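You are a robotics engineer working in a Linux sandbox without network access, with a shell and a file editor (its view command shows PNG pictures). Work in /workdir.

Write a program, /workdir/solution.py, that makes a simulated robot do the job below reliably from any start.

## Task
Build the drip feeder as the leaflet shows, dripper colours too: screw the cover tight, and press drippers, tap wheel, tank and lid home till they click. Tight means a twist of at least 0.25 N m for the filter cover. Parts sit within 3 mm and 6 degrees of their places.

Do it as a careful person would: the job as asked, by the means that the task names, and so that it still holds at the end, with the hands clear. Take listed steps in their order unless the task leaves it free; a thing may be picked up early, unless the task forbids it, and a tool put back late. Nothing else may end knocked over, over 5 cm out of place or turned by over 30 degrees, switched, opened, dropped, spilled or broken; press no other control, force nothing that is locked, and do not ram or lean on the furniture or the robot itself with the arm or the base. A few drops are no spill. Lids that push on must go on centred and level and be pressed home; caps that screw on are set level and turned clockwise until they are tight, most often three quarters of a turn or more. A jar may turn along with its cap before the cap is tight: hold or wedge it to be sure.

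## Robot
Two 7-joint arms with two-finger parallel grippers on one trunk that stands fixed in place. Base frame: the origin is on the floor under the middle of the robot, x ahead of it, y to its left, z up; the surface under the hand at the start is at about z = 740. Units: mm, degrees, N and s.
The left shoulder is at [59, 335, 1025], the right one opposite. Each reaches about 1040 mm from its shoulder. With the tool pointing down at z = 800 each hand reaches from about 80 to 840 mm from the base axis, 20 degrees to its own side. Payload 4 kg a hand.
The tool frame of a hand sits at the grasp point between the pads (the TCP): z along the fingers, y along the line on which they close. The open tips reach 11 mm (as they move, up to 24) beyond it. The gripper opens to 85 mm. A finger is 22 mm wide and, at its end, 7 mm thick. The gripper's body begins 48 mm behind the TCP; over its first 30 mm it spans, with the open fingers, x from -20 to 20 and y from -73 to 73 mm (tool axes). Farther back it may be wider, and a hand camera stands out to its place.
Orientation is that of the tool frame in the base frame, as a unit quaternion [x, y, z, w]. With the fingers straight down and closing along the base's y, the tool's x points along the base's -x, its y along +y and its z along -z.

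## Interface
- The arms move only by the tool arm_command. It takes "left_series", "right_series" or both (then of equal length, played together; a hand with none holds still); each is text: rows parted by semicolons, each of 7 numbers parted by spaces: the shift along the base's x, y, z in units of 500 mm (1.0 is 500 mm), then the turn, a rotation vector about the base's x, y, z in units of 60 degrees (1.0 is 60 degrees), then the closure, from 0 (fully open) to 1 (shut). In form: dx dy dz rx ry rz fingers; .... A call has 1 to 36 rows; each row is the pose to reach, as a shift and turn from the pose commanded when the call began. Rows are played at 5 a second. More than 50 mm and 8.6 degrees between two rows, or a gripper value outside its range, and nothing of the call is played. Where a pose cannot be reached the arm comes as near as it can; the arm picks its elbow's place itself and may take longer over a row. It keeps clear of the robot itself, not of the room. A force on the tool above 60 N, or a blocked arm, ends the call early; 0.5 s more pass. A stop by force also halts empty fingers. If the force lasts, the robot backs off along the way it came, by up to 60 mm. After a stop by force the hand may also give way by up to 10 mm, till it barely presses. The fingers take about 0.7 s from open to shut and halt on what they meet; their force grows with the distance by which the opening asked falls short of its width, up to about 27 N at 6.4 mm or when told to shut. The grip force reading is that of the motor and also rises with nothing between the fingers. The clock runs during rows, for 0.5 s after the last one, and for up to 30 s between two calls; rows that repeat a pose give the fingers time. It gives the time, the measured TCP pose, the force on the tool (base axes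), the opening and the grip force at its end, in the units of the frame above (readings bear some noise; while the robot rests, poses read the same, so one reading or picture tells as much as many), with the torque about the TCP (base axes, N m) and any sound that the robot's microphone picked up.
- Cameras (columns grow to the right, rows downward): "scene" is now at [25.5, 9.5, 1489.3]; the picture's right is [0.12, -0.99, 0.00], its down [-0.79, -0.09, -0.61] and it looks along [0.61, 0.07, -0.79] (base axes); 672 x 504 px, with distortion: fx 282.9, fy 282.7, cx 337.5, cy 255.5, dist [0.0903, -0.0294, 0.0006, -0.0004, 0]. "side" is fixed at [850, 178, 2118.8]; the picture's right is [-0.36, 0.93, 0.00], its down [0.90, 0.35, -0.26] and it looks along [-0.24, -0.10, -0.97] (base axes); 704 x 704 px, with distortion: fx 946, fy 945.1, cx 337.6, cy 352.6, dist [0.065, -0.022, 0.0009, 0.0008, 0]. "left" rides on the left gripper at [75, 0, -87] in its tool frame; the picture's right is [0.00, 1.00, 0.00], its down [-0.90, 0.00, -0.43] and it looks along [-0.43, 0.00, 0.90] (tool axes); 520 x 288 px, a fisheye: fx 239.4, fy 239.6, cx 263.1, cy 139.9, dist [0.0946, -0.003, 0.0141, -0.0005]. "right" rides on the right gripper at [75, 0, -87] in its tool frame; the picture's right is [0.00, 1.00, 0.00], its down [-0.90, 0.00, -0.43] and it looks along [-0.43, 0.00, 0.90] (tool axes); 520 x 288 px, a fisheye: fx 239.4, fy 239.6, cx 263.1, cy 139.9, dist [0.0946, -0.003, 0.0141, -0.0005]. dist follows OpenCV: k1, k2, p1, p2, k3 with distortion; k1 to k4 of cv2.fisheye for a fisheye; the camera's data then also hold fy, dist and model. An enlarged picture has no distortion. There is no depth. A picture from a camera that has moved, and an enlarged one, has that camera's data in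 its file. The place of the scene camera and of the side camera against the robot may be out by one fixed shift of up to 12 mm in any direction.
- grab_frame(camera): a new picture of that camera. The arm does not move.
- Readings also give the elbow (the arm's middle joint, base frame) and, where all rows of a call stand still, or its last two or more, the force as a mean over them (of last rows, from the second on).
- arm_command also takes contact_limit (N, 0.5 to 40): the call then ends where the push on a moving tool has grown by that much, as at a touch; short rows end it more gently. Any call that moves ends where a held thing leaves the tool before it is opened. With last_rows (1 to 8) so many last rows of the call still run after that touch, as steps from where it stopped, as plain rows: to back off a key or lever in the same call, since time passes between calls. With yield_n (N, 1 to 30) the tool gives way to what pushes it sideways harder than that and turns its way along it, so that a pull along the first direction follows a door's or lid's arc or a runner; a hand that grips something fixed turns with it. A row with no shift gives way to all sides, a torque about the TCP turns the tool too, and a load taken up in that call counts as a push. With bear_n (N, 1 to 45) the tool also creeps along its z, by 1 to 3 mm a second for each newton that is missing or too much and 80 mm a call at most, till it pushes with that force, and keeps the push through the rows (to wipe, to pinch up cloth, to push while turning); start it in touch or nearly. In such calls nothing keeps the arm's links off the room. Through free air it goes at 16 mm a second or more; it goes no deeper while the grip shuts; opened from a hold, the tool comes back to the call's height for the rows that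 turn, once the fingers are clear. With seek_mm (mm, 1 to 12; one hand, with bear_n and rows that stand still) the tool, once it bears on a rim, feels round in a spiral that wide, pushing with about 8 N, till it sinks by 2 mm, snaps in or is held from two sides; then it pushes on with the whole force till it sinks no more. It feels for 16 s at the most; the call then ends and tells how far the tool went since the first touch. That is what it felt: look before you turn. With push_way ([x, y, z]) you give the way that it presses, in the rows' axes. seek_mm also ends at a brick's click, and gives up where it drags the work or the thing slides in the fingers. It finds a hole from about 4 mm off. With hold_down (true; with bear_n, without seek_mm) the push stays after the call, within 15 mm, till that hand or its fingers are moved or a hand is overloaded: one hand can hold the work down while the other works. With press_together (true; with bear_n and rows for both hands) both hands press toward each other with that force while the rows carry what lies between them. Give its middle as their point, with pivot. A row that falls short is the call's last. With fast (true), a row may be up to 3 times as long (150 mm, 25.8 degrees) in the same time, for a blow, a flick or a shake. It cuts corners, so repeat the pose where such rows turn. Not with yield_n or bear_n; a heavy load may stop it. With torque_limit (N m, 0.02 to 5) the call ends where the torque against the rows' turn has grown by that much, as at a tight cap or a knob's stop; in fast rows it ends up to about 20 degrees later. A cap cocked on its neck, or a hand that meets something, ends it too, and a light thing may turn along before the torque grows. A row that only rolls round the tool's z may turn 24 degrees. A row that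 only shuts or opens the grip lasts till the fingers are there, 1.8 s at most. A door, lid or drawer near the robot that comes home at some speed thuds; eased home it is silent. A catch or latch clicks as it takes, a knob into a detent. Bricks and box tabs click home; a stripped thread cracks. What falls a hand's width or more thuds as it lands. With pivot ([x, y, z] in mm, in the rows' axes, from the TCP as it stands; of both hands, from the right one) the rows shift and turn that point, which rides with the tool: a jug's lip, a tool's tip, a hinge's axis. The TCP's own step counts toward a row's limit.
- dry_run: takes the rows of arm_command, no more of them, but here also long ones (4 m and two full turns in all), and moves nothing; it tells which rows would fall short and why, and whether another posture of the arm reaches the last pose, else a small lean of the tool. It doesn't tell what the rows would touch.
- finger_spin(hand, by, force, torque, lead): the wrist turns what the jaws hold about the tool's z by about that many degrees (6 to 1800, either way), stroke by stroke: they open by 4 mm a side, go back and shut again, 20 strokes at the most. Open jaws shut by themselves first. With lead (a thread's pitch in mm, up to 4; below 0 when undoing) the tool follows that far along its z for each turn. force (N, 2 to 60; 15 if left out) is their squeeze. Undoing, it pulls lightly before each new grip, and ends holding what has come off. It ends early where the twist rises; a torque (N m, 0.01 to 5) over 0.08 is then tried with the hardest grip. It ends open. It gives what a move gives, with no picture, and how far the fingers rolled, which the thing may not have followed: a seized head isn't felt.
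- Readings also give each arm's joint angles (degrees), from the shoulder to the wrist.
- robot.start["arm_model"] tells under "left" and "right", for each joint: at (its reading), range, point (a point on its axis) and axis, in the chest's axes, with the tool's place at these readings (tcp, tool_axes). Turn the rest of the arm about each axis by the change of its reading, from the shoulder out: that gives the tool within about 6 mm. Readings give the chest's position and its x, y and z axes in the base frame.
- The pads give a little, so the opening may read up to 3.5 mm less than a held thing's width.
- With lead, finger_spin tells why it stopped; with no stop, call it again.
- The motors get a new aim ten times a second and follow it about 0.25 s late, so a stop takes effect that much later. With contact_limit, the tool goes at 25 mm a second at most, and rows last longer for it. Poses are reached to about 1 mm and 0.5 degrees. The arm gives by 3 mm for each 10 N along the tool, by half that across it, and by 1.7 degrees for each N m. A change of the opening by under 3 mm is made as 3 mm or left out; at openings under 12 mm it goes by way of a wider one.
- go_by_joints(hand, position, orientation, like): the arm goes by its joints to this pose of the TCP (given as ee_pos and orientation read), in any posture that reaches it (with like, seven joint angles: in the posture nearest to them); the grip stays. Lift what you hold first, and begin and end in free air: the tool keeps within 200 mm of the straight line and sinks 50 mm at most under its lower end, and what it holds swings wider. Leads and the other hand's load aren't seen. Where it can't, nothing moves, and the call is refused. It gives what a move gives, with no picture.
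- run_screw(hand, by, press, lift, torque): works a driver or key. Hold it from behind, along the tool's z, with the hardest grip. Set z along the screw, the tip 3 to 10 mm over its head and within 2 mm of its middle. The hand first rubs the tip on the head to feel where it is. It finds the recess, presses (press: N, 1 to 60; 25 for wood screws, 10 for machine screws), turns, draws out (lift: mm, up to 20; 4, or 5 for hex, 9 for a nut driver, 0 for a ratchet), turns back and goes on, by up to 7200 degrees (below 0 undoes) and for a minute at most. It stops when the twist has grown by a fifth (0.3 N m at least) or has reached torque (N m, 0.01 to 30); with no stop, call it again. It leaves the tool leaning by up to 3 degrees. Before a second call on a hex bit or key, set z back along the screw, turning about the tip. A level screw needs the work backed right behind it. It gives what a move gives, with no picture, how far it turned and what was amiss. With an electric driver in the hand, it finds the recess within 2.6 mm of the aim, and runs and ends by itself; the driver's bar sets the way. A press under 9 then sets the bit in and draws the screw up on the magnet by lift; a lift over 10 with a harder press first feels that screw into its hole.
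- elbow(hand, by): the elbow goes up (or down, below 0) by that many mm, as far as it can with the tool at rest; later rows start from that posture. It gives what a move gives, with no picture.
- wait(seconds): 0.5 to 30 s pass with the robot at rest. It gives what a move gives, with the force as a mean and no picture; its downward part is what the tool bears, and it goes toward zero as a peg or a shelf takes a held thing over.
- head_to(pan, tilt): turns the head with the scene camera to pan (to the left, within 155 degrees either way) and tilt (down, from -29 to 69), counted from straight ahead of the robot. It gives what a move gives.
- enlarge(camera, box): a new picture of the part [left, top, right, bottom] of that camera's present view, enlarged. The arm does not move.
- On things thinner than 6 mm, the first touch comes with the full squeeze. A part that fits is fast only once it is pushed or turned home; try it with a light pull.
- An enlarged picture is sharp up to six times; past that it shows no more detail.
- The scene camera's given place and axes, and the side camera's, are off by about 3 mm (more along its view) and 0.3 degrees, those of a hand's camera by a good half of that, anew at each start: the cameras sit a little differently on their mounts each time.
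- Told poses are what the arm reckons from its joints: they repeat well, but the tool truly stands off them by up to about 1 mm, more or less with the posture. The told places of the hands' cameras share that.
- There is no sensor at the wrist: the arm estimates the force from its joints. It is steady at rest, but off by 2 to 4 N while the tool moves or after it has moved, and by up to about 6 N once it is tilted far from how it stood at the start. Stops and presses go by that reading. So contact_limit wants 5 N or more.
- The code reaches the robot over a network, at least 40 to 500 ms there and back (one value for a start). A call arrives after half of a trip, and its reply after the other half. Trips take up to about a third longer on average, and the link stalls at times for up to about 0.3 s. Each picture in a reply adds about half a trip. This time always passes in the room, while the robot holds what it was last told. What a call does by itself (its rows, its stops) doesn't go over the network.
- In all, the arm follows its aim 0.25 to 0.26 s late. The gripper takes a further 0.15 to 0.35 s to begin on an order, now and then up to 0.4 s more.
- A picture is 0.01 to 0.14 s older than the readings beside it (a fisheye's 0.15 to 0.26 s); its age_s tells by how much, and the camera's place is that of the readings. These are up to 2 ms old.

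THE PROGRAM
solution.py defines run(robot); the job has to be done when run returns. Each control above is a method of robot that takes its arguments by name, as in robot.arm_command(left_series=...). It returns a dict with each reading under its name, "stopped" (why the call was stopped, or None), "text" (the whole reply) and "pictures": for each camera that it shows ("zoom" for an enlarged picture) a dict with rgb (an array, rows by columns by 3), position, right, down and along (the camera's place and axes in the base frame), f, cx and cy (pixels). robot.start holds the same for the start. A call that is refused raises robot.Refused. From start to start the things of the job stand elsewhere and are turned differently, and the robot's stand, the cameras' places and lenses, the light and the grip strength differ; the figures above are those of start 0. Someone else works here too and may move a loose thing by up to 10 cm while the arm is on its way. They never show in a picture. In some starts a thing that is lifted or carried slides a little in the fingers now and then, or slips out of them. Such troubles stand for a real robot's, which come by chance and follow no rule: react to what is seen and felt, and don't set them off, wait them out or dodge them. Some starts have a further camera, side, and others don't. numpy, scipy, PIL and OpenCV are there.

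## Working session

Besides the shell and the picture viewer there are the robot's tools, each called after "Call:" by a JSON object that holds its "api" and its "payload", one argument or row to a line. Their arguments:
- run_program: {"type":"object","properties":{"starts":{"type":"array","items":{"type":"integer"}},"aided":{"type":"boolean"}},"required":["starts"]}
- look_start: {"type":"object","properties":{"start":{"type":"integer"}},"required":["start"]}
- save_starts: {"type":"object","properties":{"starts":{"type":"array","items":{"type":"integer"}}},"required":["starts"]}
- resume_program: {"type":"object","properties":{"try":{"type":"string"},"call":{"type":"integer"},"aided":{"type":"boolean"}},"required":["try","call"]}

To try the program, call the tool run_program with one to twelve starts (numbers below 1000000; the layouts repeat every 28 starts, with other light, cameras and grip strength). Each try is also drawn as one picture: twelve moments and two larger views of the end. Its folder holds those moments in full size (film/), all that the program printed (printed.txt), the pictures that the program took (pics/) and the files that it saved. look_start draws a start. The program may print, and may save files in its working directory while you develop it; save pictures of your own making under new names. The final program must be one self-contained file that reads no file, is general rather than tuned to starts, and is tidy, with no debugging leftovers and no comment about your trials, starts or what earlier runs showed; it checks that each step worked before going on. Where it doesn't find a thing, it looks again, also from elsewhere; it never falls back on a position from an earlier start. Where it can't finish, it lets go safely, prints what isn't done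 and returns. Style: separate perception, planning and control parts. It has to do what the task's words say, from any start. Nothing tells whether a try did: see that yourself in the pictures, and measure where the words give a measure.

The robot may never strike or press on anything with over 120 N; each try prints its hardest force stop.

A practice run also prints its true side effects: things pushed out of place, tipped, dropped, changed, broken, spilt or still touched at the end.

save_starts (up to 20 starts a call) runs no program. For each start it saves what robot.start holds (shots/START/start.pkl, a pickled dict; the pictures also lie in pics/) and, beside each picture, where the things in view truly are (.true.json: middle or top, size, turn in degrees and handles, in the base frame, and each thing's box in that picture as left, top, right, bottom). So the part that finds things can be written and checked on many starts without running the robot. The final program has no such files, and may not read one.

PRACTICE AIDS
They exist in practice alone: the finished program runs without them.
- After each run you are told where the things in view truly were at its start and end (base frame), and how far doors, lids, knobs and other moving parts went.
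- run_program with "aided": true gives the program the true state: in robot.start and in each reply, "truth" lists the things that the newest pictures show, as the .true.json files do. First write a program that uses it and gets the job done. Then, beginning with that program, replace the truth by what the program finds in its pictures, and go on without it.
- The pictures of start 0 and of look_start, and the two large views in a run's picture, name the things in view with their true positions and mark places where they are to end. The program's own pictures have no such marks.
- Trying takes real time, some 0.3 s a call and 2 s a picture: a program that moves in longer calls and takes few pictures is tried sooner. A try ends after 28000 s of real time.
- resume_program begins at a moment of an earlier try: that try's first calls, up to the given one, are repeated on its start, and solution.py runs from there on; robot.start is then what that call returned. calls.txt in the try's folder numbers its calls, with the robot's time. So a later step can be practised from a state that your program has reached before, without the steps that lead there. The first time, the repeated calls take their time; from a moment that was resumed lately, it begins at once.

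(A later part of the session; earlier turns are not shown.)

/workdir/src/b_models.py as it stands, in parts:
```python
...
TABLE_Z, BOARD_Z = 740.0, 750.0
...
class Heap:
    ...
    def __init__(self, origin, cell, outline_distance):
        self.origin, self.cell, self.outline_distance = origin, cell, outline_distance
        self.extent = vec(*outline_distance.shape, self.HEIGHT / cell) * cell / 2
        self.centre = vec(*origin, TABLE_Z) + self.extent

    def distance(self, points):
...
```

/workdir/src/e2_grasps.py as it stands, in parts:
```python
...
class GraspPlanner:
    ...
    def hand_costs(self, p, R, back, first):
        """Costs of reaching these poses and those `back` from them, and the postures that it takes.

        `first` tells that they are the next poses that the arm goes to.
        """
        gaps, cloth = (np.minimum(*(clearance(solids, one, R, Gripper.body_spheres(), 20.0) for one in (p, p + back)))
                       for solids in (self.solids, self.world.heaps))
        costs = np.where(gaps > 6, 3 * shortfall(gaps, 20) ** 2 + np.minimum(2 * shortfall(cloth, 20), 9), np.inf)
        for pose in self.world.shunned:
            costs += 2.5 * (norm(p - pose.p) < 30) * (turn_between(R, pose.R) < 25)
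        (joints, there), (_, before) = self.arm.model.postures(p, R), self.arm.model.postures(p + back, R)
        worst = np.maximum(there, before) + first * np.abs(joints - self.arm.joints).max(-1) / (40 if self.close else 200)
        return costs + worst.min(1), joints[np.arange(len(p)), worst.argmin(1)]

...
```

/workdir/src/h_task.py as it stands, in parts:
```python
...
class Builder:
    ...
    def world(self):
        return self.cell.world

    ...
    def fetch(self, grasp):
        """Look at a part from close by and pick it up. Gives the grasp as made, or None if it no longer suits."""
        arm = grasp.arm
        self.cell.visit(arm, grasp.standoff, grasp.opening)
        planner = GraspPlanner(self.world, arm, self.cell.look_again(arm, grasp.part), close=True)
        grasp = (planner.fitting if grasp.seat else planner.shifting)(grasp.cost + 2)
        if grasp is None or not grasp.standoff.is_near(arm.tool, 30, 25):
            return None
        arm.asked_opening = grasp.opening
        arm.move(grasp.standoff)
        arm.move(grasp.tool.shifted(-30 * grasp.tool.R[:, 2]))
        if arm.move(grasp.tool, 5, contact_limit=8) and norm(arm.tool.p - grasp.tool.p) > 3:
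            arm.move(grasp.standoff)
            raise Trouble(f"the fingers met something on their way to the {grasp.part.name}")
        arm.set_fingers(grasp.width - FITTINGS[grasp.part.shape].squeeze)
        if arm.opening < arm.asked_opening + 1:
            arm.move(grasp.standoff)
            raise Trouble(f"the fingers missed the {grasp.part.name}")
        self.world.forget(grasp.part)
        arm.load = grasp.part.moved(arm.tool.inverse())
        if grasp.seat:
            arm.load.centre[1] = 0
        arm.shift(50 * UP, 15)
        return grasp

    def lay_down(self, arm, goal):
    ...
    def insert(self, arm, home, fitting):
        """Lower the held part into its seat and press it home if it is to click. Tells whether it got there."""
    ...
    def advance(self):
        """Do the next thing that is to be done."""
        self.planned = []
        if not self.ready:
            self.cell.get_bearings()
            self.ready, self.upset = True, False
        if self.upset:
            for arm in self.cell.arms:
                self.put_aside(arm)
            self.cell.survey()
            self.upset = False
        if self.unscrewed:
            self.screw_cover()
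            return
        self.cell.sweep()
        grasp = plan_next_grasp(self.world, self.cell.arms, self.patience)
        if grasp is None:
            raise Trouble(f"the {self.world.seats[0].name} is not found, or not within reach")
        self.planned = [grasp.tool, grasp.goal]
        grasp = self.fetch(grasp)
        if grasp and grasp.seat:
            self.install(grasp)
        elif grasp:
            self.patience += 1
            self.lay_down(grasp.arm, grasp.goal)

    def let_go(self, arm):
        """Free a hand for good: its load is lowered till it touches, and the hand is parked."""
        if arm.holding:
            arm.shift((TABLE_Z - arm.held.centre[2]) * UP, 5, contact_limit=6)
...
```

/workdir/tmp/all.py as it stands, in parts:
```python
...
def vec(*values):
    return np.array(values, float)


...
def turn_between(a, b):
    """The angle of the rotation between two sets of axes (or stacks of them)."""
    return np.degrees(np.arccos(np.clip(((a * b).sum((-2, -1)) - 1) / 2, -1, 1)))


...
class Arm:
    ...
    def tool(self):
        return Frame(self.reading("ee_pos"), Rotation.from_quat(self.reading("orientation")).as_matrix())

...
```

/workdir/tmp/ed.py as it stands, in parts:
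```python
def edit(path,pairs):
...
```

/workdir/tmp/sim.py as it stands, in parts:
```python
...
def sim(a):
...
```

```bash
cd /workdir; cat tmp/sim.py tmp/dev.py mk.sh tmp/lg.sh; cat tmp/sim0.txt
```

```text
# offline kinematic sim: python3 tmp/sim.py seed start...
from lib import *
from multiprocessing import Pool
import traceback
cv2.setNumThreads(1)
HEAPS0=pickle.load(open('/workdir/tmp/worlds.pkl','rb'))[0][3]
def truth_world(st,rng):
    T=truth0(st); g=lambda n:[t for t in T if t['name']==n]
    fr=lambda t,z,dx=0: Frame(vec(t['centre'][0]+dx,t['centre'][1],z),turn(UP,t['yaw']+90.))
    w=World(Board(fr(g('plywood board')[0],750)),Feeder(fr(g('feeder base')[0],750)),Leaflet(fr(g('drip feeder leaflet')[0],740,-96) if g('drip feeder leaflet') else fr(g('plywood board')[0],740,174)))
    d=w.board.centre[:2]-(590,60)
    w.heaps=[Heap(h.origin+d,h.cell,h.outline_distance) for h in HEAPS0]
    for t in T:
        n=t['name']; sh=DRIPPER if 'dripper' in n else SH.get(n)
        if sh is None: continue
        opts=[Part(sh,COLOURS.get(sh) or n.split()[0],vec(*t['centre']),turn(UP,t['yaw']+90.*k)@turn(Y,float(t['tilt']))@UP) for k in rng.permutation(4)]
        def pen(p):
            pts=np.vstack(p.hulls()) if p.axis[2]<.97 else p.footing()
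            return round(max(0,-1-min(s.distance(pts).min() for s in w.floors()+solids_of(w.loose))))
        w.loose.append(min(opts,key=pen))
    cols=['red','green','blue','red','blue','green']
    w.seats=[Part(s,COLOURS.get(s) or cols[i],w.feeder.frame.to_world(pl),UP) for s,f in FITTINGS.items() for i,pl in enumerate(f.places)]
    return w
class Fake:
    class Refused(Exception): pass
    def __init__(s,st):
        s.start=pickle.load(open(f'/workdir/shots/{st}/start.pkl','rb')); s.r={k:v for k,v in s.start.items() if k.startswith(('left','right'))}
        s.short=0; s.rows=0
    def go(s,k,real):
        for h in('left','right'):
            if h+'_series' not in k: continue
            arm=s.arms[h]; rows=np.array([r.split() for r in k[h+'_series'].split(';')],float); t=arm.tool; q=arm.joints; ok=True
            assert len(rows)<=36
            prev=t
            for r in rows:
                f=Frame(t.p+r[:3]*500,turns(r[3:6]*60)@t.R)
                assert norm(f.p-prev.p)<=50 and turn_between(f.R,prev.R)<=8.6,(norm(f.p-prev.p),turn_between(f.R,prev.R)); prev=f
                n=arm.model.follow(q,f)
                if n is None: ok=False
                else: q,last=n,f
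            if real:
                s.rows+=len(rows)
                if not ok: s.short+=1; s.log.append(f'SHORT in {[f.name for f in traceback.extract_stack()][-6:-4]} {q.round().astype(int)} {norm(f.p-arm.model.pose(q).p):.0f}')
                f=arm.model.pose(q); o=85.2*(1-rows[-1,6])
                s.r.update({h+'_ee_pos':f.p,h+'_orientation':Rotation.from_matrix(f.R).as_quat(),h+'_joint angles':q,h+'_opening':max(o,s.width if o<s.width-1 and (arm.load or s.closing) else 0)})
            return dict(s.r,stopped=None,text='' if ok else 'fall short')
    def arm_command(s,**k): return s.go(k,True)
    def dry_run(s,**k): return s.go(k,False)
def sim(a):
    seed,st=a; rng=np.random.default_rng(seed*100+st); t0=time.process_time()
    R=Fake(st); log=R.log=[]; R.width=0; R.closing=False
    B=Builder(R); C=B.cell; R.arms={a.name:a for a in C.arms}; W=truth_world(st,rng)
    def gb(): C.world=W; C.make_room()
    C.get_bearings=gb; C.survey=C.make_room; C.sweep=lambda:None
    def la(arm,part):
        C.world.forget(part); p=replace(part)
        if part.centre[2]<775 and W.floor_under(part.centre[None],0)[0]==740 and not R.closing_ok:
            up=not part.shape.long and part.axis[2]>.42
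            p=replace(p,axis=UP.copy() if up else unit(p.axis*(1-UP)) if p.axis[2]>-.8 else p.axis); p.centre=p.centre-UP*(np.vstack(p.hulls())[:,2].min()-740)
        C.world.loose.append(p); return p
    C.look_again=la; C.look_at_load=lambda arm:None; C.look_at_seat=lambda arm,seat:seat; C.look_at_seated=lambda arm,seat:(0,0)
    def ins(arm,home,f): arm.move(home.shifted(f.thread*UP),2.5); return True
    B.insert=ins
    Arm.spin=lambda s,d,t,p:(0,True)
    fe=B.fetch
    def fetch(g):
        R.width=g.width; R.closing=True; R.closing_ok=True
        log.append(f"{g.part.name[:6]}{'' if g.seat else '~'}{g.arm.name[0].upper()}{g.cost:.0f}")
        try: return fe(g)
        finally: R.closing=False; R.closing_ok=False
    B.fetch=fetch
    if not hasattr(PathPlanner,'_wp'): PathPlanner._wp=PathPlanner.waypoints
    def wp(s,*a): log.append('(via)'); return PathPlanner._wp(s,*a)
    PathPlanner.waypoints=wp
    tr=C.travel
    def travel(arm,goal):
        state=(st,arm.name,arm.joints,arm.tool,goal,C.path_planner(arm))
        try: tr(arm,goal)
        except Trouble: pickle.dump(state,open(f'/workdir/tmp/fail_{seed}_{st}.pkl','wb')); raise
    C.travel=travel
    globals()['print']=lambda m:log.append('['+m+']')
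    try: B.build()
    except Exception: log.append(traceback.format_exc())
    return f"{st:2d} {time.process_time()-t0:.0f}s rows {R.rows} "+' '.join(log).replace('Setback: ','').replace('[The drip feeder is built.]','OK')
if __name__=='__main__':
    for r in Pool(2).imap(sim,[(int(sys.argv[1]),int(s)) for s in sys.argv[2:] or range(28)]): sys.stdout.write(r[:900]+'\n'); sys.stdout.flush()

# ---- dev helpers
import builtins,json,time,pickle,traceback
_log=open('log.txt','w')
np.set_printoptions(precision=1,suppress=True,linewidth=200)
def note(*a): builtins.print(*[round(x,2) if isinstance(x,float) else x for x in a],file=_log,flush=True)
def print(*a):
    note('PRINT',*a)
    if not a[0].startswith('Setback'): builtins.print(*a)
_S=dict(n=0,calls=0,link=None,views=[])
_call=Link.call
def _dev_call(self,name,**k):
    _S['link']=self; _S['calls']+=1
    try: r=_call(self,name,**k)
    except Trouble as e: note('  REFUSED',e); raise
    if name in('enlarge','grab_frame','head_to'): return r
    if name=='dry_run':
        if 'fall short' in r['text']: note('  dry',r['text'][:300].replace('\n',' '))
        return r
    hands=[h for h in('left','right') if h+'_series' in k or k.get('hand')==h]
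    extra=[l for l in r['text'].split('\n') if l.strip() and not l.startswith(('left_','right_','chest','head','time','left j','right j','truth'))]
    opts={a:b for a,b in k.items() if not a.endswith('series') and a not in('hand','position','orientation','like')}
    for h in hands or ['right']:
        rows=k[h+'_series'].count(';')+1 if h+'_series' in k else name
        note(f"  #{_S['calls']} t{r['time']:.0f} {h[0]} {rows}",*[f'{a}={b}' for a,b in opts.items()],'p',vec(*r[h+'_ee_pos']),'F',vec(*r[h+'_wrist_force']),'Tz',r[h+'_torque'][2],'o',r[h+'_opening'],'g',r[h+'_grasp_force'],*(['STOP',r['stopped']] if r['stopped'] else []),*extra)
    return r
Link.call=_dev_call
def _save(view,tag,things=(),blockers=(),**data):
    n=_S['n']; _S['n']+=1
    im=np.clip((view.rgb[:,:,::-1]/255.)**.8*255,0,255).astype(np.uint8).copy()
    for t in things:
        if t is None: continue
        for p in view.project(unhidden(*t.outline(view.eye),view.eye,blockers)[0]): cv2.circle(im,tuple(np.round(p*16).astype(int)),14,(255,0,255),-1,cv2.LINE_AA,4)
    cv2.putText(im,f'{n} {tag}',(4,22),0,.75,(0,255,255),2)
    cv2.imwrite(f'd{n:03d}.jpg',im)
    def plain(x):
        if isinstance(x,Part): return ('Part',x.shape.name,x.colour,x.centre,x.axis,x.spoke,x.score)
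        if isinstance(x,Gripper): return ('Gripper',x.tool.p,x.tool.R,x.opening)
        if isinstance(x,Fixture): return (type(x).__name__,x.frame.p,x.frame.R,x.score)
        if isinstance(x,World): return ('World',plain(x.board),plain(x.feeder),plain(x.leaflet),[(h.origin,h.cell,h.outline_distance.astype(np.float32)) for h in x.heaps],plain(x.loose),plain(x.built))
        if isinstance(x,list): return [plain(y) for y in x]
        if isinstance(x,Shape): return ('Shape',x.name)
        return x
    pickle.dump(dict(tag=tag,png=cv2.imencode('.png',view.rgb)[1],p=view.frame.p,R=view.frame.R,focal=view.focal,middle=view.middle,truth=_S['link'].readings.get('truth'),**{k:plain(x) for k,x in data.items()}),open(f'd{n:03d}.pkl','wb'))
    return n
def _true(part):
    T=[t for t in _S['link'].readings.get('truth') or [] if t['name']==part.name]
    if not T: return ''
    t=min(T,key=lambda t:norm(part.centre-t['centre'])); return f"err {part.centre-t['centre']} tilt {t['tilt']}/{angle_between(part.axis,UP):.0f}"
def _hook(name,after):
    owner,_,attr=name.rpartition('.')
    if (attr not in globals()) if not owner else not hasattr(globals()[owner],attr): return
    f=getattr(globals()[owner],attr) if owner else globals()[attr]
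    def g(*a,**k):
        t=time.process_time(); r=f(*a,**k); after(r,time.process_time()-t,*a,**k); return r
    setattr(globals()[owner],attr,g) if owner else globals().__setitem__(attr,g)
def _h(r,t,view,world,part,gripper):
    n=_save(view,'again',[r],gripper.solids(),world=world,part=part,gripper=gripper)
    note(f' d{n} again',part.name,*(('moved',r.centre-part.centre,'ax',r.axis.round(2).tolist(),'s',r.score,_true(r)) if r else ('NONE',_true(part))))
_hook('find_again',_h)
def _h(r,t,view,gripper,part):
    n=_save(view,'held',[r],gripper.solids(),part=part,gripper=gripper)
    note(f' d{n} held',*(('slid',(r.centre-part.centre)@gripper.tool.R,'swung',rotvec(align(part.axis,r.axis))@gripper.tool.R,'s',r.score,_true(r)) if r else ('NONE',_true(part))))
_hook('fit_held',_h)
def _h(r,t,view,world,wanted,hidden):
    n=_save(view,'survey',r,world=world,wanted=[(s.name,c) for s,c in wanted])
    note(f' d{n} survey {len(r)}/{len(wanted)} {t:.0f}s',[round(p.score*100) for p in r])
_hook('find_loose',_h)
def _h(g,t,*a):
    if g is None: return note('== NO GRASP',f'{t:.1f}s')
    note(f'== {g.part.name} {"fit" if g.seat else "SHIFT"} {g.arm.name} c{g.cost:.1f} at',g.part.centre,'ax',g.part.axis@g.tool.R,'mid',g.tool.to_local(g.part.centre),'open',g.opening,'z',g.tool.R[:,2],'gz',g.goal.R[:,2],f'{t:.1f}s')
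_hook('plan_next_grasp',_h)
_hook('find_fixtures',lambda r,t,v: note('fixtures',*[f.score for f in r]))
_hook('read_colour_order',lambda r,t,*a: note('colours',r))
_hook('Workcell.get_bearings',lambda r,t,b: note('prepared head',b.head.correction,'feeder',b.world.feeder.centre,b.world.feeder.score,'board',b.world.board.centre,'cams',*[a.camera.correction for a in b.arms]))
_fe=fit_edges
def fit_edges(*a,**k):
    r=_S['fit']=_fe(*a,**k); return r
def _h(r,t,view,world,thing,blockers):
    f=_S['fit']; n=_save(view,'mate',[f.thing],blockers,world=world,thing=thing,gripper=_S['arm'].gripper)
    note(f' d{n} mate',getattr(thing,'name','feeder'),r,'hit',round(f.hit),'sup',f.support)
_hook('fit_standing',_h)
def _h(r,t,view,part,blockers):
    n=_save(view,'seated',[r],blockers,part=part,gripper=_S['arm'].gripper)
    note(f' d{n} seated',part.name,*((r.centre-part.centre,'lean',angle_between(r.axis,UP),_true(r)) if r else ('NONE',_true(part))))
_hook('fit_seated',_h)
_play=Arm.play
def _dev_play(self,*a,**k): _S['arm']=self; return _play(self,*a,**k)
Arm.play=_dev_play
_hook('Builder.insert',lambda r,t,b,arm,home,f: note(' inserted',r,arm.tool.p-home.p))
_wp=PathPlanner.waypoints
def _dev_wp(self,*a): note('  WAYPOINTS'); return _wp(self,*a)
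PathPlanner.waypoints=_dev_wp
_run=run
def run(robot):
    try: _run(robot)
    except Exception: note(traceback.format_exc()); builtins.print('DEV CRASH')
    note('END cpu',time.process_time(),'t',_S['link'].readings['time'],'calls',_S['calls'])
#!/bin/bash
cd /workdir; if [ "$1" = final ]; then cat src/*.py > solution.py; else cat src/*.py tmp/dev.py $1 > solution.py; fi; python3 -c "import ast;ast.parse(open('solution.py').read())"; python3 -m pyflakes solution.py 2>/dev/null
#!/bin/bash
# lg.sh run pattern before after
sed 's/stopped in row [0-9]* ([a-z]* hand): the force on the tool changed by as much as was asked; the commanded pose now lies on the row.s line, as far along as the tool got/LIM/g' /workdir/runs/$1/log.txt | grep -E -B${3:-0} -A${4:-0} "$2" | cut -c1-${5:-200}
```

```bash
cd /workdir; cat tmp/sim0.txt; ps aux | grep sim.py | head; pkill -f tmp/sim.py; export OMP_NUM_THREADS=1 OPENBLAS_NUM_THREADS=1; cat > tmp/s1.py <<'E'
import faulthandler,sys
faulthandler.dump_traceback_later(100,exit=True)
import sim
sys.stdout.write(sim.sim((0,int(sys.argv[1])))+'\n')
E
time python3 tmp/s1.py 0
```

```text
agent     3802  0.0  0.0   4320  2628 ?        S    02:04   0:00 grep sim.pyTimeout (0:01:40)!
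Thread 0x00007fa1650dc780 (most recent call first):
  File "/workdir/tmp/all.py", line 188 in distance
  File "/workdir/tmp/all.py", line 1211 in clearance
  File "/workdir/tmp/all.py", line 1442 in finger_costs
  File "/workdir/tmp/all.py", line 1466 in rate
  File "/workdir/tmp/all.py", line 1473 in rate_taking
  File "/workdir/tmp/all.py", line 1498 in fitting
  File "/workdir/tmp/all.py", line 1593 in plan_next_grasp
  File "/workdir/tmp/all.py", line 2125 in advance
  File "/workdir/tmp/all.py", line 2152 in build
  File "/workdir/tmp/sim.py", line 82 in sim
  File "/workdir/tmp/s1.py", line 4 in <module>

real	1m40.024s
user	1m31.289s
sys	0m8.115s
```

```bash
cd /workdir; export OMP_NUM_THREADS=1 OPENBLAS_NUM_THREADS=1; sed -i 's/    R=Fake(st); log=R.log=\[\];/    R=Fake(st); log=R.log=Live() if LIVE else [];/' tmp/sim.py; sed -i 's/^class Fake:/LIVE=False\nclass Live(list):\n    def append(s,m): sys.stdout.write(f"{time.process_time():.0f} {m}\\n"); sys.stdout.flush(); list.append(s,m)\nclass Fake:/' tmp/sim.py; sed -i 's/^import sim/import sim; sim.LIVE=True/' tmp/s1.py; python3 tmp/s1.py 0 2>&1 | head -40
```

```text
10 green R5
19 red drR5
26 green R7
34 blue d~R1
38 blue dR5
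43 red dr~R2
46 red drL5
49 blue d~R4
51 blue dR5
53 tap whR2
63 filterL3
63 (via)
73 filterL3
82 filterL3
91 filterL3
Timeout (0:01:40)!
Thread 0x00007fd9e24df780 (most recent call first):
  File "/workdir/tmp/all.py", line 24 in norm
  File "/workdir/tmp/all.py", line 138 in box_distance
  File "/workdir/tmp/all.py", line 150 in distance
  File "/workdir/tmp/all.py", line 1211 in clearance
  File "/workdir/tmp/all.py", line 1442 in finger_costs
  File "/workdir/tmp/all.py", line 1466 in rate
  File "/workdir/tmp/all.py", line 1473 in rate_taking
  File "/workdir/tmp/all.py", line 1498 in fitting
  File "/workdir/tmp/all.py", line 1593 in plan_next_grasp
  File "/workdir/tmp/all.py", line 2125 in advance
  File "/workdir/tmp/all.py", line 2152 in build
  File "/workdir/tmp/sim.py", line 85 in sim
  File "/workdir/tmp/s1.py", line 4 in <module>
```

```bash
cd /workdir; export OMP_NUM_THREADS=1 OPENBLAS_NUM_THREADS=1; cat > tmp/e1.py <<'E'
import sys; sys.path.insert(0,'/workdir/tmp')
from ed import edit
edit('src/b_models.py',[("""        self.extent = vec(*outline_distance.shape, self.HEIGHT / cell) * cell / 2
        self.centre = vec(*origin, TABLE_Z) + self.extent
""","""        covered = origin + cell * np.argwhere(outline_distance < 8)
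        self.extent = vec(*np.ptp(covered, axis=0), self.HEIGHT) / 2
        self.centre = vec(*covered.min(0), TABLE_Z) + self.extent
""")])
edit('src/e2_grasps.py',[("""        worst = np.maximum(there, before) + first * np.abs(joints - self.arm.joints).max(-1) / (40 if self.close else 200)
""","""        worst = np.maximum(there, before) + first * np.abs(joints - self.arm.joints).max(-1) / 200
        if first and self.close:
            costs += turn_between(R, self.arm.tool.R) / 30
""")])
edit('src/h_task.py',[("""        grasp = (planner.fitting if grasp.seat else planner.shifting)(grasp.cost + 2)
""","""        grasp = (planner.fitting if grasp.seat else planner.shifting)(grasp.cost + 2.5)
"""),("""            self.lay_down(grasp.arm, grasp.goal)

    def let_go""","""            self.lay_down(grasp.arm, grasp.goal)
        else:
            self.world.shunned += self.planned[:1]

    def let_go""")])
E
cat tmp/ed.py; python3 tmp/e1.py; sed -i 's/later(100/later(200/' tmp/s1.py; python3 tmp/s1.py 0 2>&1 | head -40
```

```text
def edit(path,pairs):
    path=path if '/' in path else '/workdir/src/'+path
    s=open(path).read()
    for a,b in pairs:
        if isinstance(a,tuple):
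            i=s.index(a[0]); j=s.index(a[1],i) if a[1] else len(s); s=s[:i]+b+s[j:]
        else:
            assert s.count(a)==1,(s.count(a),a); s=s.replace(a,b)
    open(path,'w').write(s)
10 green R5
18 red drR5
25 green R7
32 blue d~R1
36 blue dR5
41 red dr~R2
43 red drL5
46 blue d~R4
48 blue dR6
50 tap whR2
58 filterL3
59 (via)
63 orangeL2
64 filterL1
65 feed tL3
66 tank lL2
The drip feeder is built.
 0 66s rows 1323 green R5 red drR5 green R7 blue d~R1 blue dR5 red dr~R2 red drL5 blue d~R4 blue dR6 tap whR2 filterL3 (via) orangeL2 filterL1 feed tL3 tank lL2
```

```bash
cd /workdir; export OMP_NUM_THREADS=1 OPENBLAS_NUM_THREADS=1; ./mk.sh; (setsid nohup python3 tmp/sim.py 0 > tmp/sim0.txt 2>&1 &) ; sleep 1
```

```text
(no output)
```

Call:
{"api": "run_program", "payload": {
  "starts": [0,24,21],
  "aided": true
}}

```text
start 0: the program ran to its end; ended at 750 s after 353 calls; force stops 0; side effects: none; picture: runs/014_start0/film.png
truly, at the start (base frame, mm): filter screen middle [505.0, 245.0, 776.0], turned -90.0 degrees; orange seal middle [663.0, 154.0, 756.0], turned -94.0 degrees; filter cover middle [551.0, 433.0, 764.0], turned -61.0 degrees; feed tank middle [756.0, 373.0, 767.0], turned 77.0 degrees; tank lid middle [671.0, 247.0, 763.0], turned 83.0 degrees; tap wheel middle [706.0, -240.0, 757.0], turned -21.0 degrees; red dripper middle [599.0, -170.0, 760.0], turned 17.0 degrees; green dripper middle [519.0, -332.0, 750.0], turned 75.0 degrees; blue dripper middle [536.0, -204.0, 760.0], turned -28.0 degrees; red dripper middle [581.0, -297.0, 750.0], turned -133.0 degrees; blue dripper middle [521.0, -300.0, 750.0], turned -66.0 degrees; green dripper middle [445.0, -302.0, 750.0], turned -76.0 degrees; feeder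 base middle [557.0, 60.0, 780.0], turned -90.0 degrees; plywood board middle [590.0, 60.0, 755.0], turned -90.0 degrees; straining cloth middle [570.0, -451.0, 760.0], its own corners [[536.0, -395.0, 741.0], [521.0, -495.0, 741.0], [592.0, -530.0, 741.0], [628.0, -355.0, 741.0]], 29% lying open; drip feeder leaflet middle [861.0, 35.0, 873.0], turned -92.0 degrees
truly, at the end (base frame, mm): filter screen middle [591.0, 106.0, 792.0], turned -90.0 degrees; orange seal middle [591.0, 105.0, 819.0], turned -94.0 degrees; filter cover middle [592.0, 105.0, 820.0], turned -138.0 degrees; feed tank middle [592.0, 105.0, 890.0], turned 69.0 degrees; tank lid middle [592.0, 105.0, 954.0], turned 53.0 degrees; tap wheel middle [592.0, 0.0, 797.0], turned -7.0 degrees; red dripper middle [518.0, 160.0, 794.0], turned -83.0 degrees; green dripper middle [518.0, 120.0, 794.0], turned 159.0 degrees; blue dripper middle [518.0, 0.0, 794.0], turned 165.0 degrees; red dripper middle [518.0, 40.0, 794.0], turned -74.0 degrees; blue dripper middle [518.0, 80.0, 794.0], turned -106.0 degrees; green dripper middle [518.0, -40.0, 794.0], turned -39.0 degrees; straining cloth middle [570.0, -451.0, 760.0], its own corners [[536.0, -395.0, 741.0], [521.0, -495.0, 741.0], [592.0, -530.0, 741.0], [628.0, -355.0, 741.0]], 29% lying open
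The drip feeder is built.

start 24: the program ran to its end; ended at 1833 s after 1281 calls; force stops 0; side effects: none; picture: runs/014_start24/film.png
truly, at the start (base frame, mm): filter screen middle [641.0, 245.0, 776.0], turned -129.0 degrees; orange seal middle [798.0, 66.0, 756.0], turned -165.0 degrees; filter cover middle [566.0, 270.0, 774.0], turned 31.0 degrees; feed tank middle [752.0, 458.0, 767.0], turned -93.0 degrees; tank lid middle [798.0, -26.0, 763.0], turned 148.0 degrees; tap wheel middle [816.0, -277.0, 757.0], turned 128.0 degrees; red dripper middle [696.0, -331.0, 760.0], turned -22.0 degrees; green dripper middle [540.0, -142.0, 750.0], turned 65.0 degrees; blue dripper middle [626.0, -207.0, 760.0], turned 0.0 degrees; red dripper middle [670.0, -409.0, 750.0], turned -140.0 degrees; blue dripper middle [634.0, -325.0, 760.0], turned 20.0 degrees; green dripper middle [615.0, -416.0, 750.0], turned -117.0 degrees; feeder base middle [657.0, -40.0, 780.0], turned -90.0 degrees; plywood board middle [690.0, -40.0, 755.0], turned -90.0 degrees
truly, at the end (base frame, mm): filter screen middle [641.0, 245.0, 776.0], turned -129.0 degrees; orange seal middle [798.0, 66.0, 756.0], turned -165.0 degrees; filter cover middle [566.0, 270.0, 774.0], turned 31.0 degrees; feed tank middle [752.0, 458.0, 767.0], turned -93.0 degrees; tank lid middle [798.0, -26.0, 763.0], turned 148.0 degrees; tap wheel middle [816.0, -277.0, 757.0], turned 128.0 degrees; red dripper middle [618.0, -60.0, 794.0], turned 75.0 degrees; green dripper middle [618.0, -140.0, 794.0], turned -173.0 degrees; blue dripper middle [618.0, -20.0, 794.0], turned -135.0 degrees; red dripper middle [618.0, 60.0, 794.0], turned 145.0 degrees; blue dripper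 middle [285.0, -612.0, 751.0], turned -141.0 degrees; green dripper middle [618.0, 20.0, 794.0], turned 15.0 degrees; straining cloth middle [670.0, -551.0, 760.0], its own corners [[636.0, -495.0, 741.0], [621.0, -595.0, 741.0], [692.0, -630.0, 741.0], [728.0, -455.0, 741.0]], 29% lying open
Not done: blue dripper, tap wheel, filter screen, orange seal, filter cover, feed tank, tank lid.

start 21: the program ran to its end; ended at 994 s after 587 calls; force stops 0; side effects: none; picture: runs/014_start21/film.png
truly, at the start (base frame, mm): filter screen middle [472.0, 320.0, 754.0], turned 88.0 degrees; orange seal middle [776.0, -71.0, 753.0], turned 27.0 degrees; filter cover middle [581.0, 387.0, 764.0], turned 109.0 degrees; feed tank middle [604.0, 283.0, 777.0], turned 90.0 degrees; tank lid middle [756.0, 230.0, 763.0], turned 90.0 degrees; tap wheel middle [670.0, -308.0, 757.0], turned 179.0 degrees; red dripper middle [613.0, -326.0, 760.0], turned -66.0 degrees; green dripper middle [587.0, -215.0, 760.0], turned -30.0 degrees; blue dripper middle [562.0, -143.0, 760.0], turned 70.0 degrees; red dripper middle [594.0, -384.0, 750.0], turned 146.0 degrees; blue dripper middle [569.0, -346.0, 750.0], turned -58.0 degrees; green dripper middle [490.0, -73.0, 750.0], turned 69.0 degrees; straining cloth middle [620.0, -501.0, 760.0], its own corners [[586.0, -445.0, 741.0], [571.0, -545.0, 741.0], [642.0, -580.0, 741.0], [678.0, -405.0, 741.0]], 29% lying open; feeder base middle [607.0, 10.0, 780.0], turned -90.0 degrees; plywood board middle [640.0, 10.0, 755.0], turned -90.0 degrees
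truly, at the end (base frame, mm): filter screen middle [639.0, 54.0, 792.0], turned -21.0 degrees; orange seal middle [641.0, 54.0, 823.0], turned 136.0 degrees; filter cover middle [581.0, 387.0, 764.0], turned 109.0 degrees; feed tank middle [604.0, 324.0, 777.0], turned 89.0 degrees; tank lid middle [754.0, 227.0, 763.0], turned 89.0 degrees; tap wheel middle [637.0, -51.0, 797.0], turned -157.0 degrees; red dripper middle [563.0, -10.0, 794.0], turned -75.0 degrees; green dripper middle [562.0, -90.0, 794.0], turned -174.0 degrees; blue dripper middle [563.0, -50.0, 794.0], turned -167.0 degrees; red dripper middle [565.0, 110.0, 794.0], turned 160.0 degrees; blue dripper middle [564.0, 30.0, 794.0], turned 144.0 degrees; green dripper middle [564.0, 70.0, 794.0], turned 78.0 degrees; straining cloth middle [620.0, -501.0, 760.0], its own corners [[586.0, -445.0, 741.0], [571.0, -545.0, 741.0], [642.0, -580.0, 741.0], [678.0, -405.0, 741.0]], 29% lying open
Not done: orange seal, filter cover, feed tank, tank lid.
```

```bash
cd /workdir; for s in 0 24 21; do echo "--- $s"; tmp/lg.sh 014_start$s "^==|PRINT|inserted|END|REFUSED|WAYP|NONE" 0 0 170 | head -70; done
```

```text
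--- 0
  WAYPOINTS
--
  WAYPOINTS
--
== green dripper fit right c4.6 at [ 520.  -332.9  750.1] ax [ 1.  -0.  -0.2] mid [-7.  -0.  20.3] open 36.5 z [ 0.1  0.2 -1. ] gz [ 0.9 -0.3 -0.2] 6.7s
--
 inserted True [ 0.4 -0.1 -1.5]
--
== green dripper fit right c6.4 at [ 445.6 -303.1  750.1] ax [ 0.8  0.  -0.5] mid [-3.5 -0.  23.8] open 36.5 z [ 0.1 -0.5 -0.8] gz [-0.4  0.7 -0.5] 5.2s
--
 inserted True [-0.1 -0.1 -2.9]
--
== blue dripper SHIFT right c1.4 at [ 521.3 -300.6  750.1] ax [0.1 1.  0. ] mid [ 4.   0.  17.7] open 54.94 z [ 0.  0. -1.] gz [ 0.  0. -1.] 6.9s
--
== blue dripper fit left c5.2 at [ 449.6 -343.9  750. ] ax [ 0.8 -0.  -0.5] mid [-3.5  0.  23.8] open 36.5 z [-0.2 -0.5 -0.8] gz [ 0.4  0.7 -0.5] 3.6s
--
 inserted True [ 0.5  1.1 -3.4]
--
== red dripper SHIFT right c1.1 at [ 599.2 -169.8  760.5] ax [ 0.2  1.  -0. ] mid [ 0.   0.  17.7] open 55.01 z [ 0.  0. -1.] gz [ 0.  0. -1.] 6.9s
--
== red dripper fit right c4.9 at [388.7 -30.4 750.1] ax [ 1.  -0.  -0.2] mid [-7.   0.  20.3] open 36.5 z [ 0.2 -0.1 -1. ] gz [ 1.  -0.2 -0.2] 2.3s
--
 inserted True [ 1.2 -0.3 -4.5]
--
== red dripper SHIFT left c2.6 at [ 581.2 -297.1  750.1] ax [-0.6  0.6 -0.5] mid [-4.  -0.  19.1] open 40.73 z [ 0.1 -0.6 -0.8] gz [-0.3 -0.5 -0.8] 4.4s
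--
== red dripper fit right c5.2 at [389.   16.8 749.7] ax [ 0.8  0.  -0.5] mid [-3.5 -0.  23.8] open 36.5 z [ 0.1 -0.5 -0.8] gz [-0.4  0.7 -0.5] 2.0s
--
 inserted True [ 2.   0.9 -1. ]
--
== blue dripper SHIFT right c4.2 at [ 536.  -204.6  760.5] ax [ 0.5 -0.9  0. ] mid [-0.  -0.2 20.1] open 51.87 z [ 0.  0. -1.] gz [ 0.  0. -1.] 2.7s
--
== blue dripper fit right c5.4 at [394.9 -27.4 749.8] ax [ 1.   0.  -0.2] mid [-7.   0.  20.3] open 36.5 z [ 0.2  0.1 -1. ] gz [ 1.  -0.  -0.2] 1.3s
--
 inserted True [-0.   0.6 -1.6]
--
== tap wheel fit right c1.8 at [ 706.5 -239.3  757.4] ax [-0.  0. -1.] mid [-0.   0.  19.8] open 48.0 z [ 0. -0. -1.] gz [ 0.  0. -1.] 1.0s
--
 inserted True [ 1.5 -0.  -9.5]
--
== filter screen fit left c2.8 at [502.7 245.4 776.3] ax [-0.  0. -1.] mid [ 0.   0.  43.7] open 46.0 z [ 0.  0. -1.] gz [ 0.  0. -1.] 6.4s
--
 inserted True [-0.  -0.3 -1.4]
--
== orange seal fit left c1.9 at [661.6 155.2 756.9] ax [ 0.  0. -1.] mid [-0.   0.  24.1] open 48.0 z [ 0.  0. -1.] gz [ 0.  0. -1.] 2.0s
--
 inserted True [-0.4 -0.4 -0.6]
--
== filter cover fit left c0.5 at [547.2 433.8 764.5] ax [-0. -0. -1.] mid [0.  0.  9.2] open 74.7 z [ 0.  0. -1.] gz [ 0.  0. -1.] 0.6s
--
 inserted True [-0.9 -0.5  7.9]
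--
== feed tank fit left c1.7 at [754.1 375.5 766.7] ax [ 0.8  0.  -0.5] mid [-8.4  0.  19.7] open 70.0 z [ 0.1  0.5 -0.8] gz [-0.3 -0.8 -0.5] 0.8s
--
 inserted True [ 0.   0.4 -2.1]
--
== tank lid fit left c1.5 at [669.1 248.5 763.3] ax [ 0. -0. -1.] mid [ 0.   0.  26.4] open 33.6 z [-0. -0. -1.] gz [ 0.  0. -1.] 0.6s
--
 inserted True [ 1.5 -0.1 -3.1]
--
PRINT The drip feeder is built.
END cpu 102.43 t 750.3 calls 353
--- 24
  WAYPOINTS
--
  WAYPOINTS
--
== blue dripper fit left c4.7 at [ 625.2 -208.3  760.1] ax [ 0.9  0.  -0.4] mid [-7.   0.  22.3] open 36.5 z [-0.  -0.4 -0.9] gz [ 0.8  0.5 -0.4] 4.2s
--
  WAYPOINTS
--
 inserted True [ 0.2  0.7 -2.1]
--
== green dripper fit right c5.9 at [ 613.3 -417.1  750.1] ax [ 1.  -0.  -0.2] mid [-7.   0.  20.3] open 36.5 z [ 0.2 -0.1 -1. ] gz [ 0.8 -0.5 -0.2] 3.8s
--
 inserted True [ 0.7 -0.5 -4.5]
--
== green dripper fit left c5.4 at [ 538.9 -143.3  750.2] ax [ 1.   0.  -0.2] mid [-7.   0.  22.3] open 36.5 z [ 0.2  0.1 -1. ] gz [ 0.9  0.3 -0.2] 2.2s
--
 inserted True [ 0.6 -0.2 -1.5]
--
== red dripper fit right c6.0 at [ 668.8 -411.   750.2] ax [ 1.  -0.  -0.2] mid [-7.  -0.  20.3] open 30.5 z [-0.2 -0.1 -1. ] gz [ 0.9 -0.3 -0.2] 1.7s
--
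  WAYPOINTS
--
 inserted True [ 0.6 -0.6 -3.8]
--
== blue dripper SHIFT right c2.3 at [ 633.1 -326.   760.1] ax [0.3 1.  0. ] mid [ 0.   0.1 15.3] open 54.68 z [ 0.  0. -1.] gz [ 0.  0. -1.] 4.8s
--
PRINT Setback: the right arm was stopped in row 8 (right hand): the held thing left the tool; the commanded pose is now the measured one.
--
== red dripper fit right c5.8 at [ 712.  -343.   760.1] ax [ 0.8  0.  -0.5] mid [-3.5 -0.  23.8] open 30.5 z [ 0.3  0.5 -0.8] gz [ 0.8 -0.  -0.5] 1.3s
--
 inserted True [ 0.4  0.5 -2. ]
--
  WAYPOINTS
--
== NO GRASP 0.0s
PRINT Setback: the blue dripper is not found, or not within reach.
--
  WAYPOINTS
--
== NO GRASP 0.0s
PRINT Setback: the blue dripper is not found, or not within reach.
--
  WAYPOINTS
--
== NO GRASP 0.0s
PRINT Setback: the blue dripper is not found, or not within reach.
--
  WAYPOINTS
--
  WAYPOINTS
--
== NO GRASP 0.0s
PRINT Setback: the blue dripper is not found, or not within reach.
--
  WAYPOINTS
--
== NO GRASP 0.0s
PRINT Setback: the blue dripper is not found, or not within reach.
--
== NO GRASP 0.0s
PRINT Setback: the blue dripper is not found, or not within reach.
--
== NO GRASP 0.0s
PRINT Setback: the blue dripper is not found, or not within reach.
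--
== NO GRASP 0.0s
PRINT Setback: the blue dripper is not found, or not within reach.
--
== NO GRASP 0.0s
PRINT Setback: the blue dripper is not found, or not within reach.
--- 21
  WAYPOINTS
--
== red dripper fit right c4.6 at [ 592.3 -384.9  750.1] ax [ 1.  -0.  -0.2] mid [-7.  -0.  20.3] open 36.5 z [-0.2  0.1 -1. ] gz [ 0.9 -0.3 -0.2] 4.8s
--
 inserted True [ 0.2  0.4 -1.2]
--
== blue dripper fit right c5.3 at [ 567.1 -346.6  750.1] ax [ 1.   0.  -0.2] mid [-7.  -0.  22.3] open 36.5 z [ 0.1  0.3 -1. ] gz [ 0.8 -0.5 -0.2] 3.8s
--
 inserted True [ 0.2  0.3 -1.3]
--
== green dripper fit left c6.9 at [487.7 -73.9 750.2] ax [ 0.9  0.  -0.4] mid [-7.   0.  22.3] open 26.1 z [ 0.1  0.4 -0.9] gz [-0.  -0.9 -0.4] 3.5s
--
 inserted True [-0.   0.6 -2.1]
--
== blue dripper SHIFT right c1.1 at [ 560.1 -144.   759.2] ax [-0. -1. -0.] mid [-0.   0.1 15.2] open 54.88 z [ 0.  0. -1.] gz [ 0.  0. -1.] 4.1s
--
== blue dripper fit right c5.1 at [434.8 -90.2 750.2] ax [ 1.   0.  -0.2] mid [-7.   0.  20.3] open 36.5 z [ 0.2  0.1 -1. ] gz [ 1.  -0.2 -0.2] 1.6s
--
 inserted True [ 0.9  0.5 -1.9]
--
== red dripper SHIFT right c1.6 at [ 611.9 -327.3  759.2] ax [-0.1  1.   0. ] mid [ 4.   0.  17.7] open 55.01 z [ 0.  0. -1.] gz [ 0.  0. -1.] 5.5s
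--
== red dripper fit right c5.1 at [ 494.9 -406.9  750. ] ax [ 0.8  0.  -0.5] mid [-3.5 -0.  23.8] open 36.5 z [-0.2 -0.5 -0.8] gz [ 0.   0.8 -0.5] 1.4s
--
 inserted True [-1.   3.1 -0.9]
--
== green dripper SHIFT right c4.4 at [ 585.  -215.9  759.2] ax [-0.5  0.9 -0. ] mid [ 0.   0.2 18.1] open 52.16 z [ 0.  0. -1.] gz [ 0.  0. -1.] 3.1s
--
PRINT Setback: the right arm was stopped in row 5 (right hand): the held thing left the tool; the commanded pose is now the measured one.
--
PRINT Setback: the green dripper is not in the fingers.
--
== green dripper SHIFT right c3.7 at [ 578.5 -206.7  759.2] ax [ 0.4 -0.9 -0. ] mid [-4.  -0.1 19.9] open 53.9 z [ 0.  0. -1.] gz [ 0.  0. -1.] 2.7s
--
== green dripper fit right c4.8 at [439.7 -90.2 749.7] ax [ 0.8  0.  -0.5] mid [-3.5 -0.  23.8] open 36.5 z [ 0.4 -0.4 -0.8] gz [-0.3  0.8 -0.5] 1.3s
--
PRINT Setback: the feeder is not where it was.
--
== green dripper fit right c5.1 at [431.3 -75.3 750.1] ax [ 0.9  0.  -0.4] mid [-7.  -0.  22.3] open 36.5 z [ 0.4 -0.1 -0.9] gz [ 0.2  0.9 -0.4] 1.4s
--
 inserted True [-1.6  1.5 -1.6]
--
== tap wheel fit right c1.2 at [ 660.9 -309.8  756.1] ax [-0.  0. -1.] mid [-0.  -0.  19.8] open 48.0 z [ 0. -0. -1.] gz [ 0.  0. -1.] 0.8s
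--
 inserted True [ -6.1  -0.9 -21.6]
--
== filter screen fit right c5.6 at [468.9 320.1 754.8] ax [ 0.8 -0.  -0.5] mid [-25.5   0.   33.7] open 46.0 z [ 0.5 -0.  -0.8] gz [-0.3  0.8 -0.5] 1.1s
--
PRINT Setback: the feeder is not where it was.
--
== filter screen fit right c5.9 at [433.7 -76.1 754.8] ax [ 0.8 -0.  -0.5] mid [-25.5   0.   33.7] open 46.0 z [-0.5  0.3 -0.8] gz [ 0.8 -0.3 -0.5] 2.0s
--
PRINT Setback: the feeder is not where it was.
--
== filter screen fit right c6.1 at [433.1 -75.8 754.9] ax [ 0.7  0.  -0.7] mid [-22.6  -0.   37.2] open 46.0 z [ 0.2 -0.7 -0.7] gz [ 0.1  0.7 -0.7] 2.6s
--
 inserted True [0.2 0.1 1.5]
--
== orange seal fit right c3.0 at [768.3 -72.4 754.2] ax [ 0.7 -0.  -0.7] mid [-8.8 -0.  21.3] open 48.0 z [ 0.1  0.5 -0.8] gz [ 0.   0.7 -0.7] 0.6s
--
 inserted True [-0.3  0.3  1.5]
--
PRINT Setback: the orange seal does not sit right.
--
== orange seal fit right c2.6 at [638.4  56.8 819. ] ax [-0. -0. -1.] mid [ 0.  -0.  24.1] open 48.0 z [ 0.   0.2 -1. ] gz [ 0.  0. -1.] 1.6s
--
PRINT Setback: the orange seal has slid too far in the fingers.
--
== orange seal fit right c2.9 at [435.7 -77.8 750.8] ax [ 0.2 -0.  -1. ] mid [-0.4 -0.  24. ] open 48.0 z [ 0.4 -0.2 -0.9] gz [ 0.1  0.2 -1. ] 1.9s
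--
```

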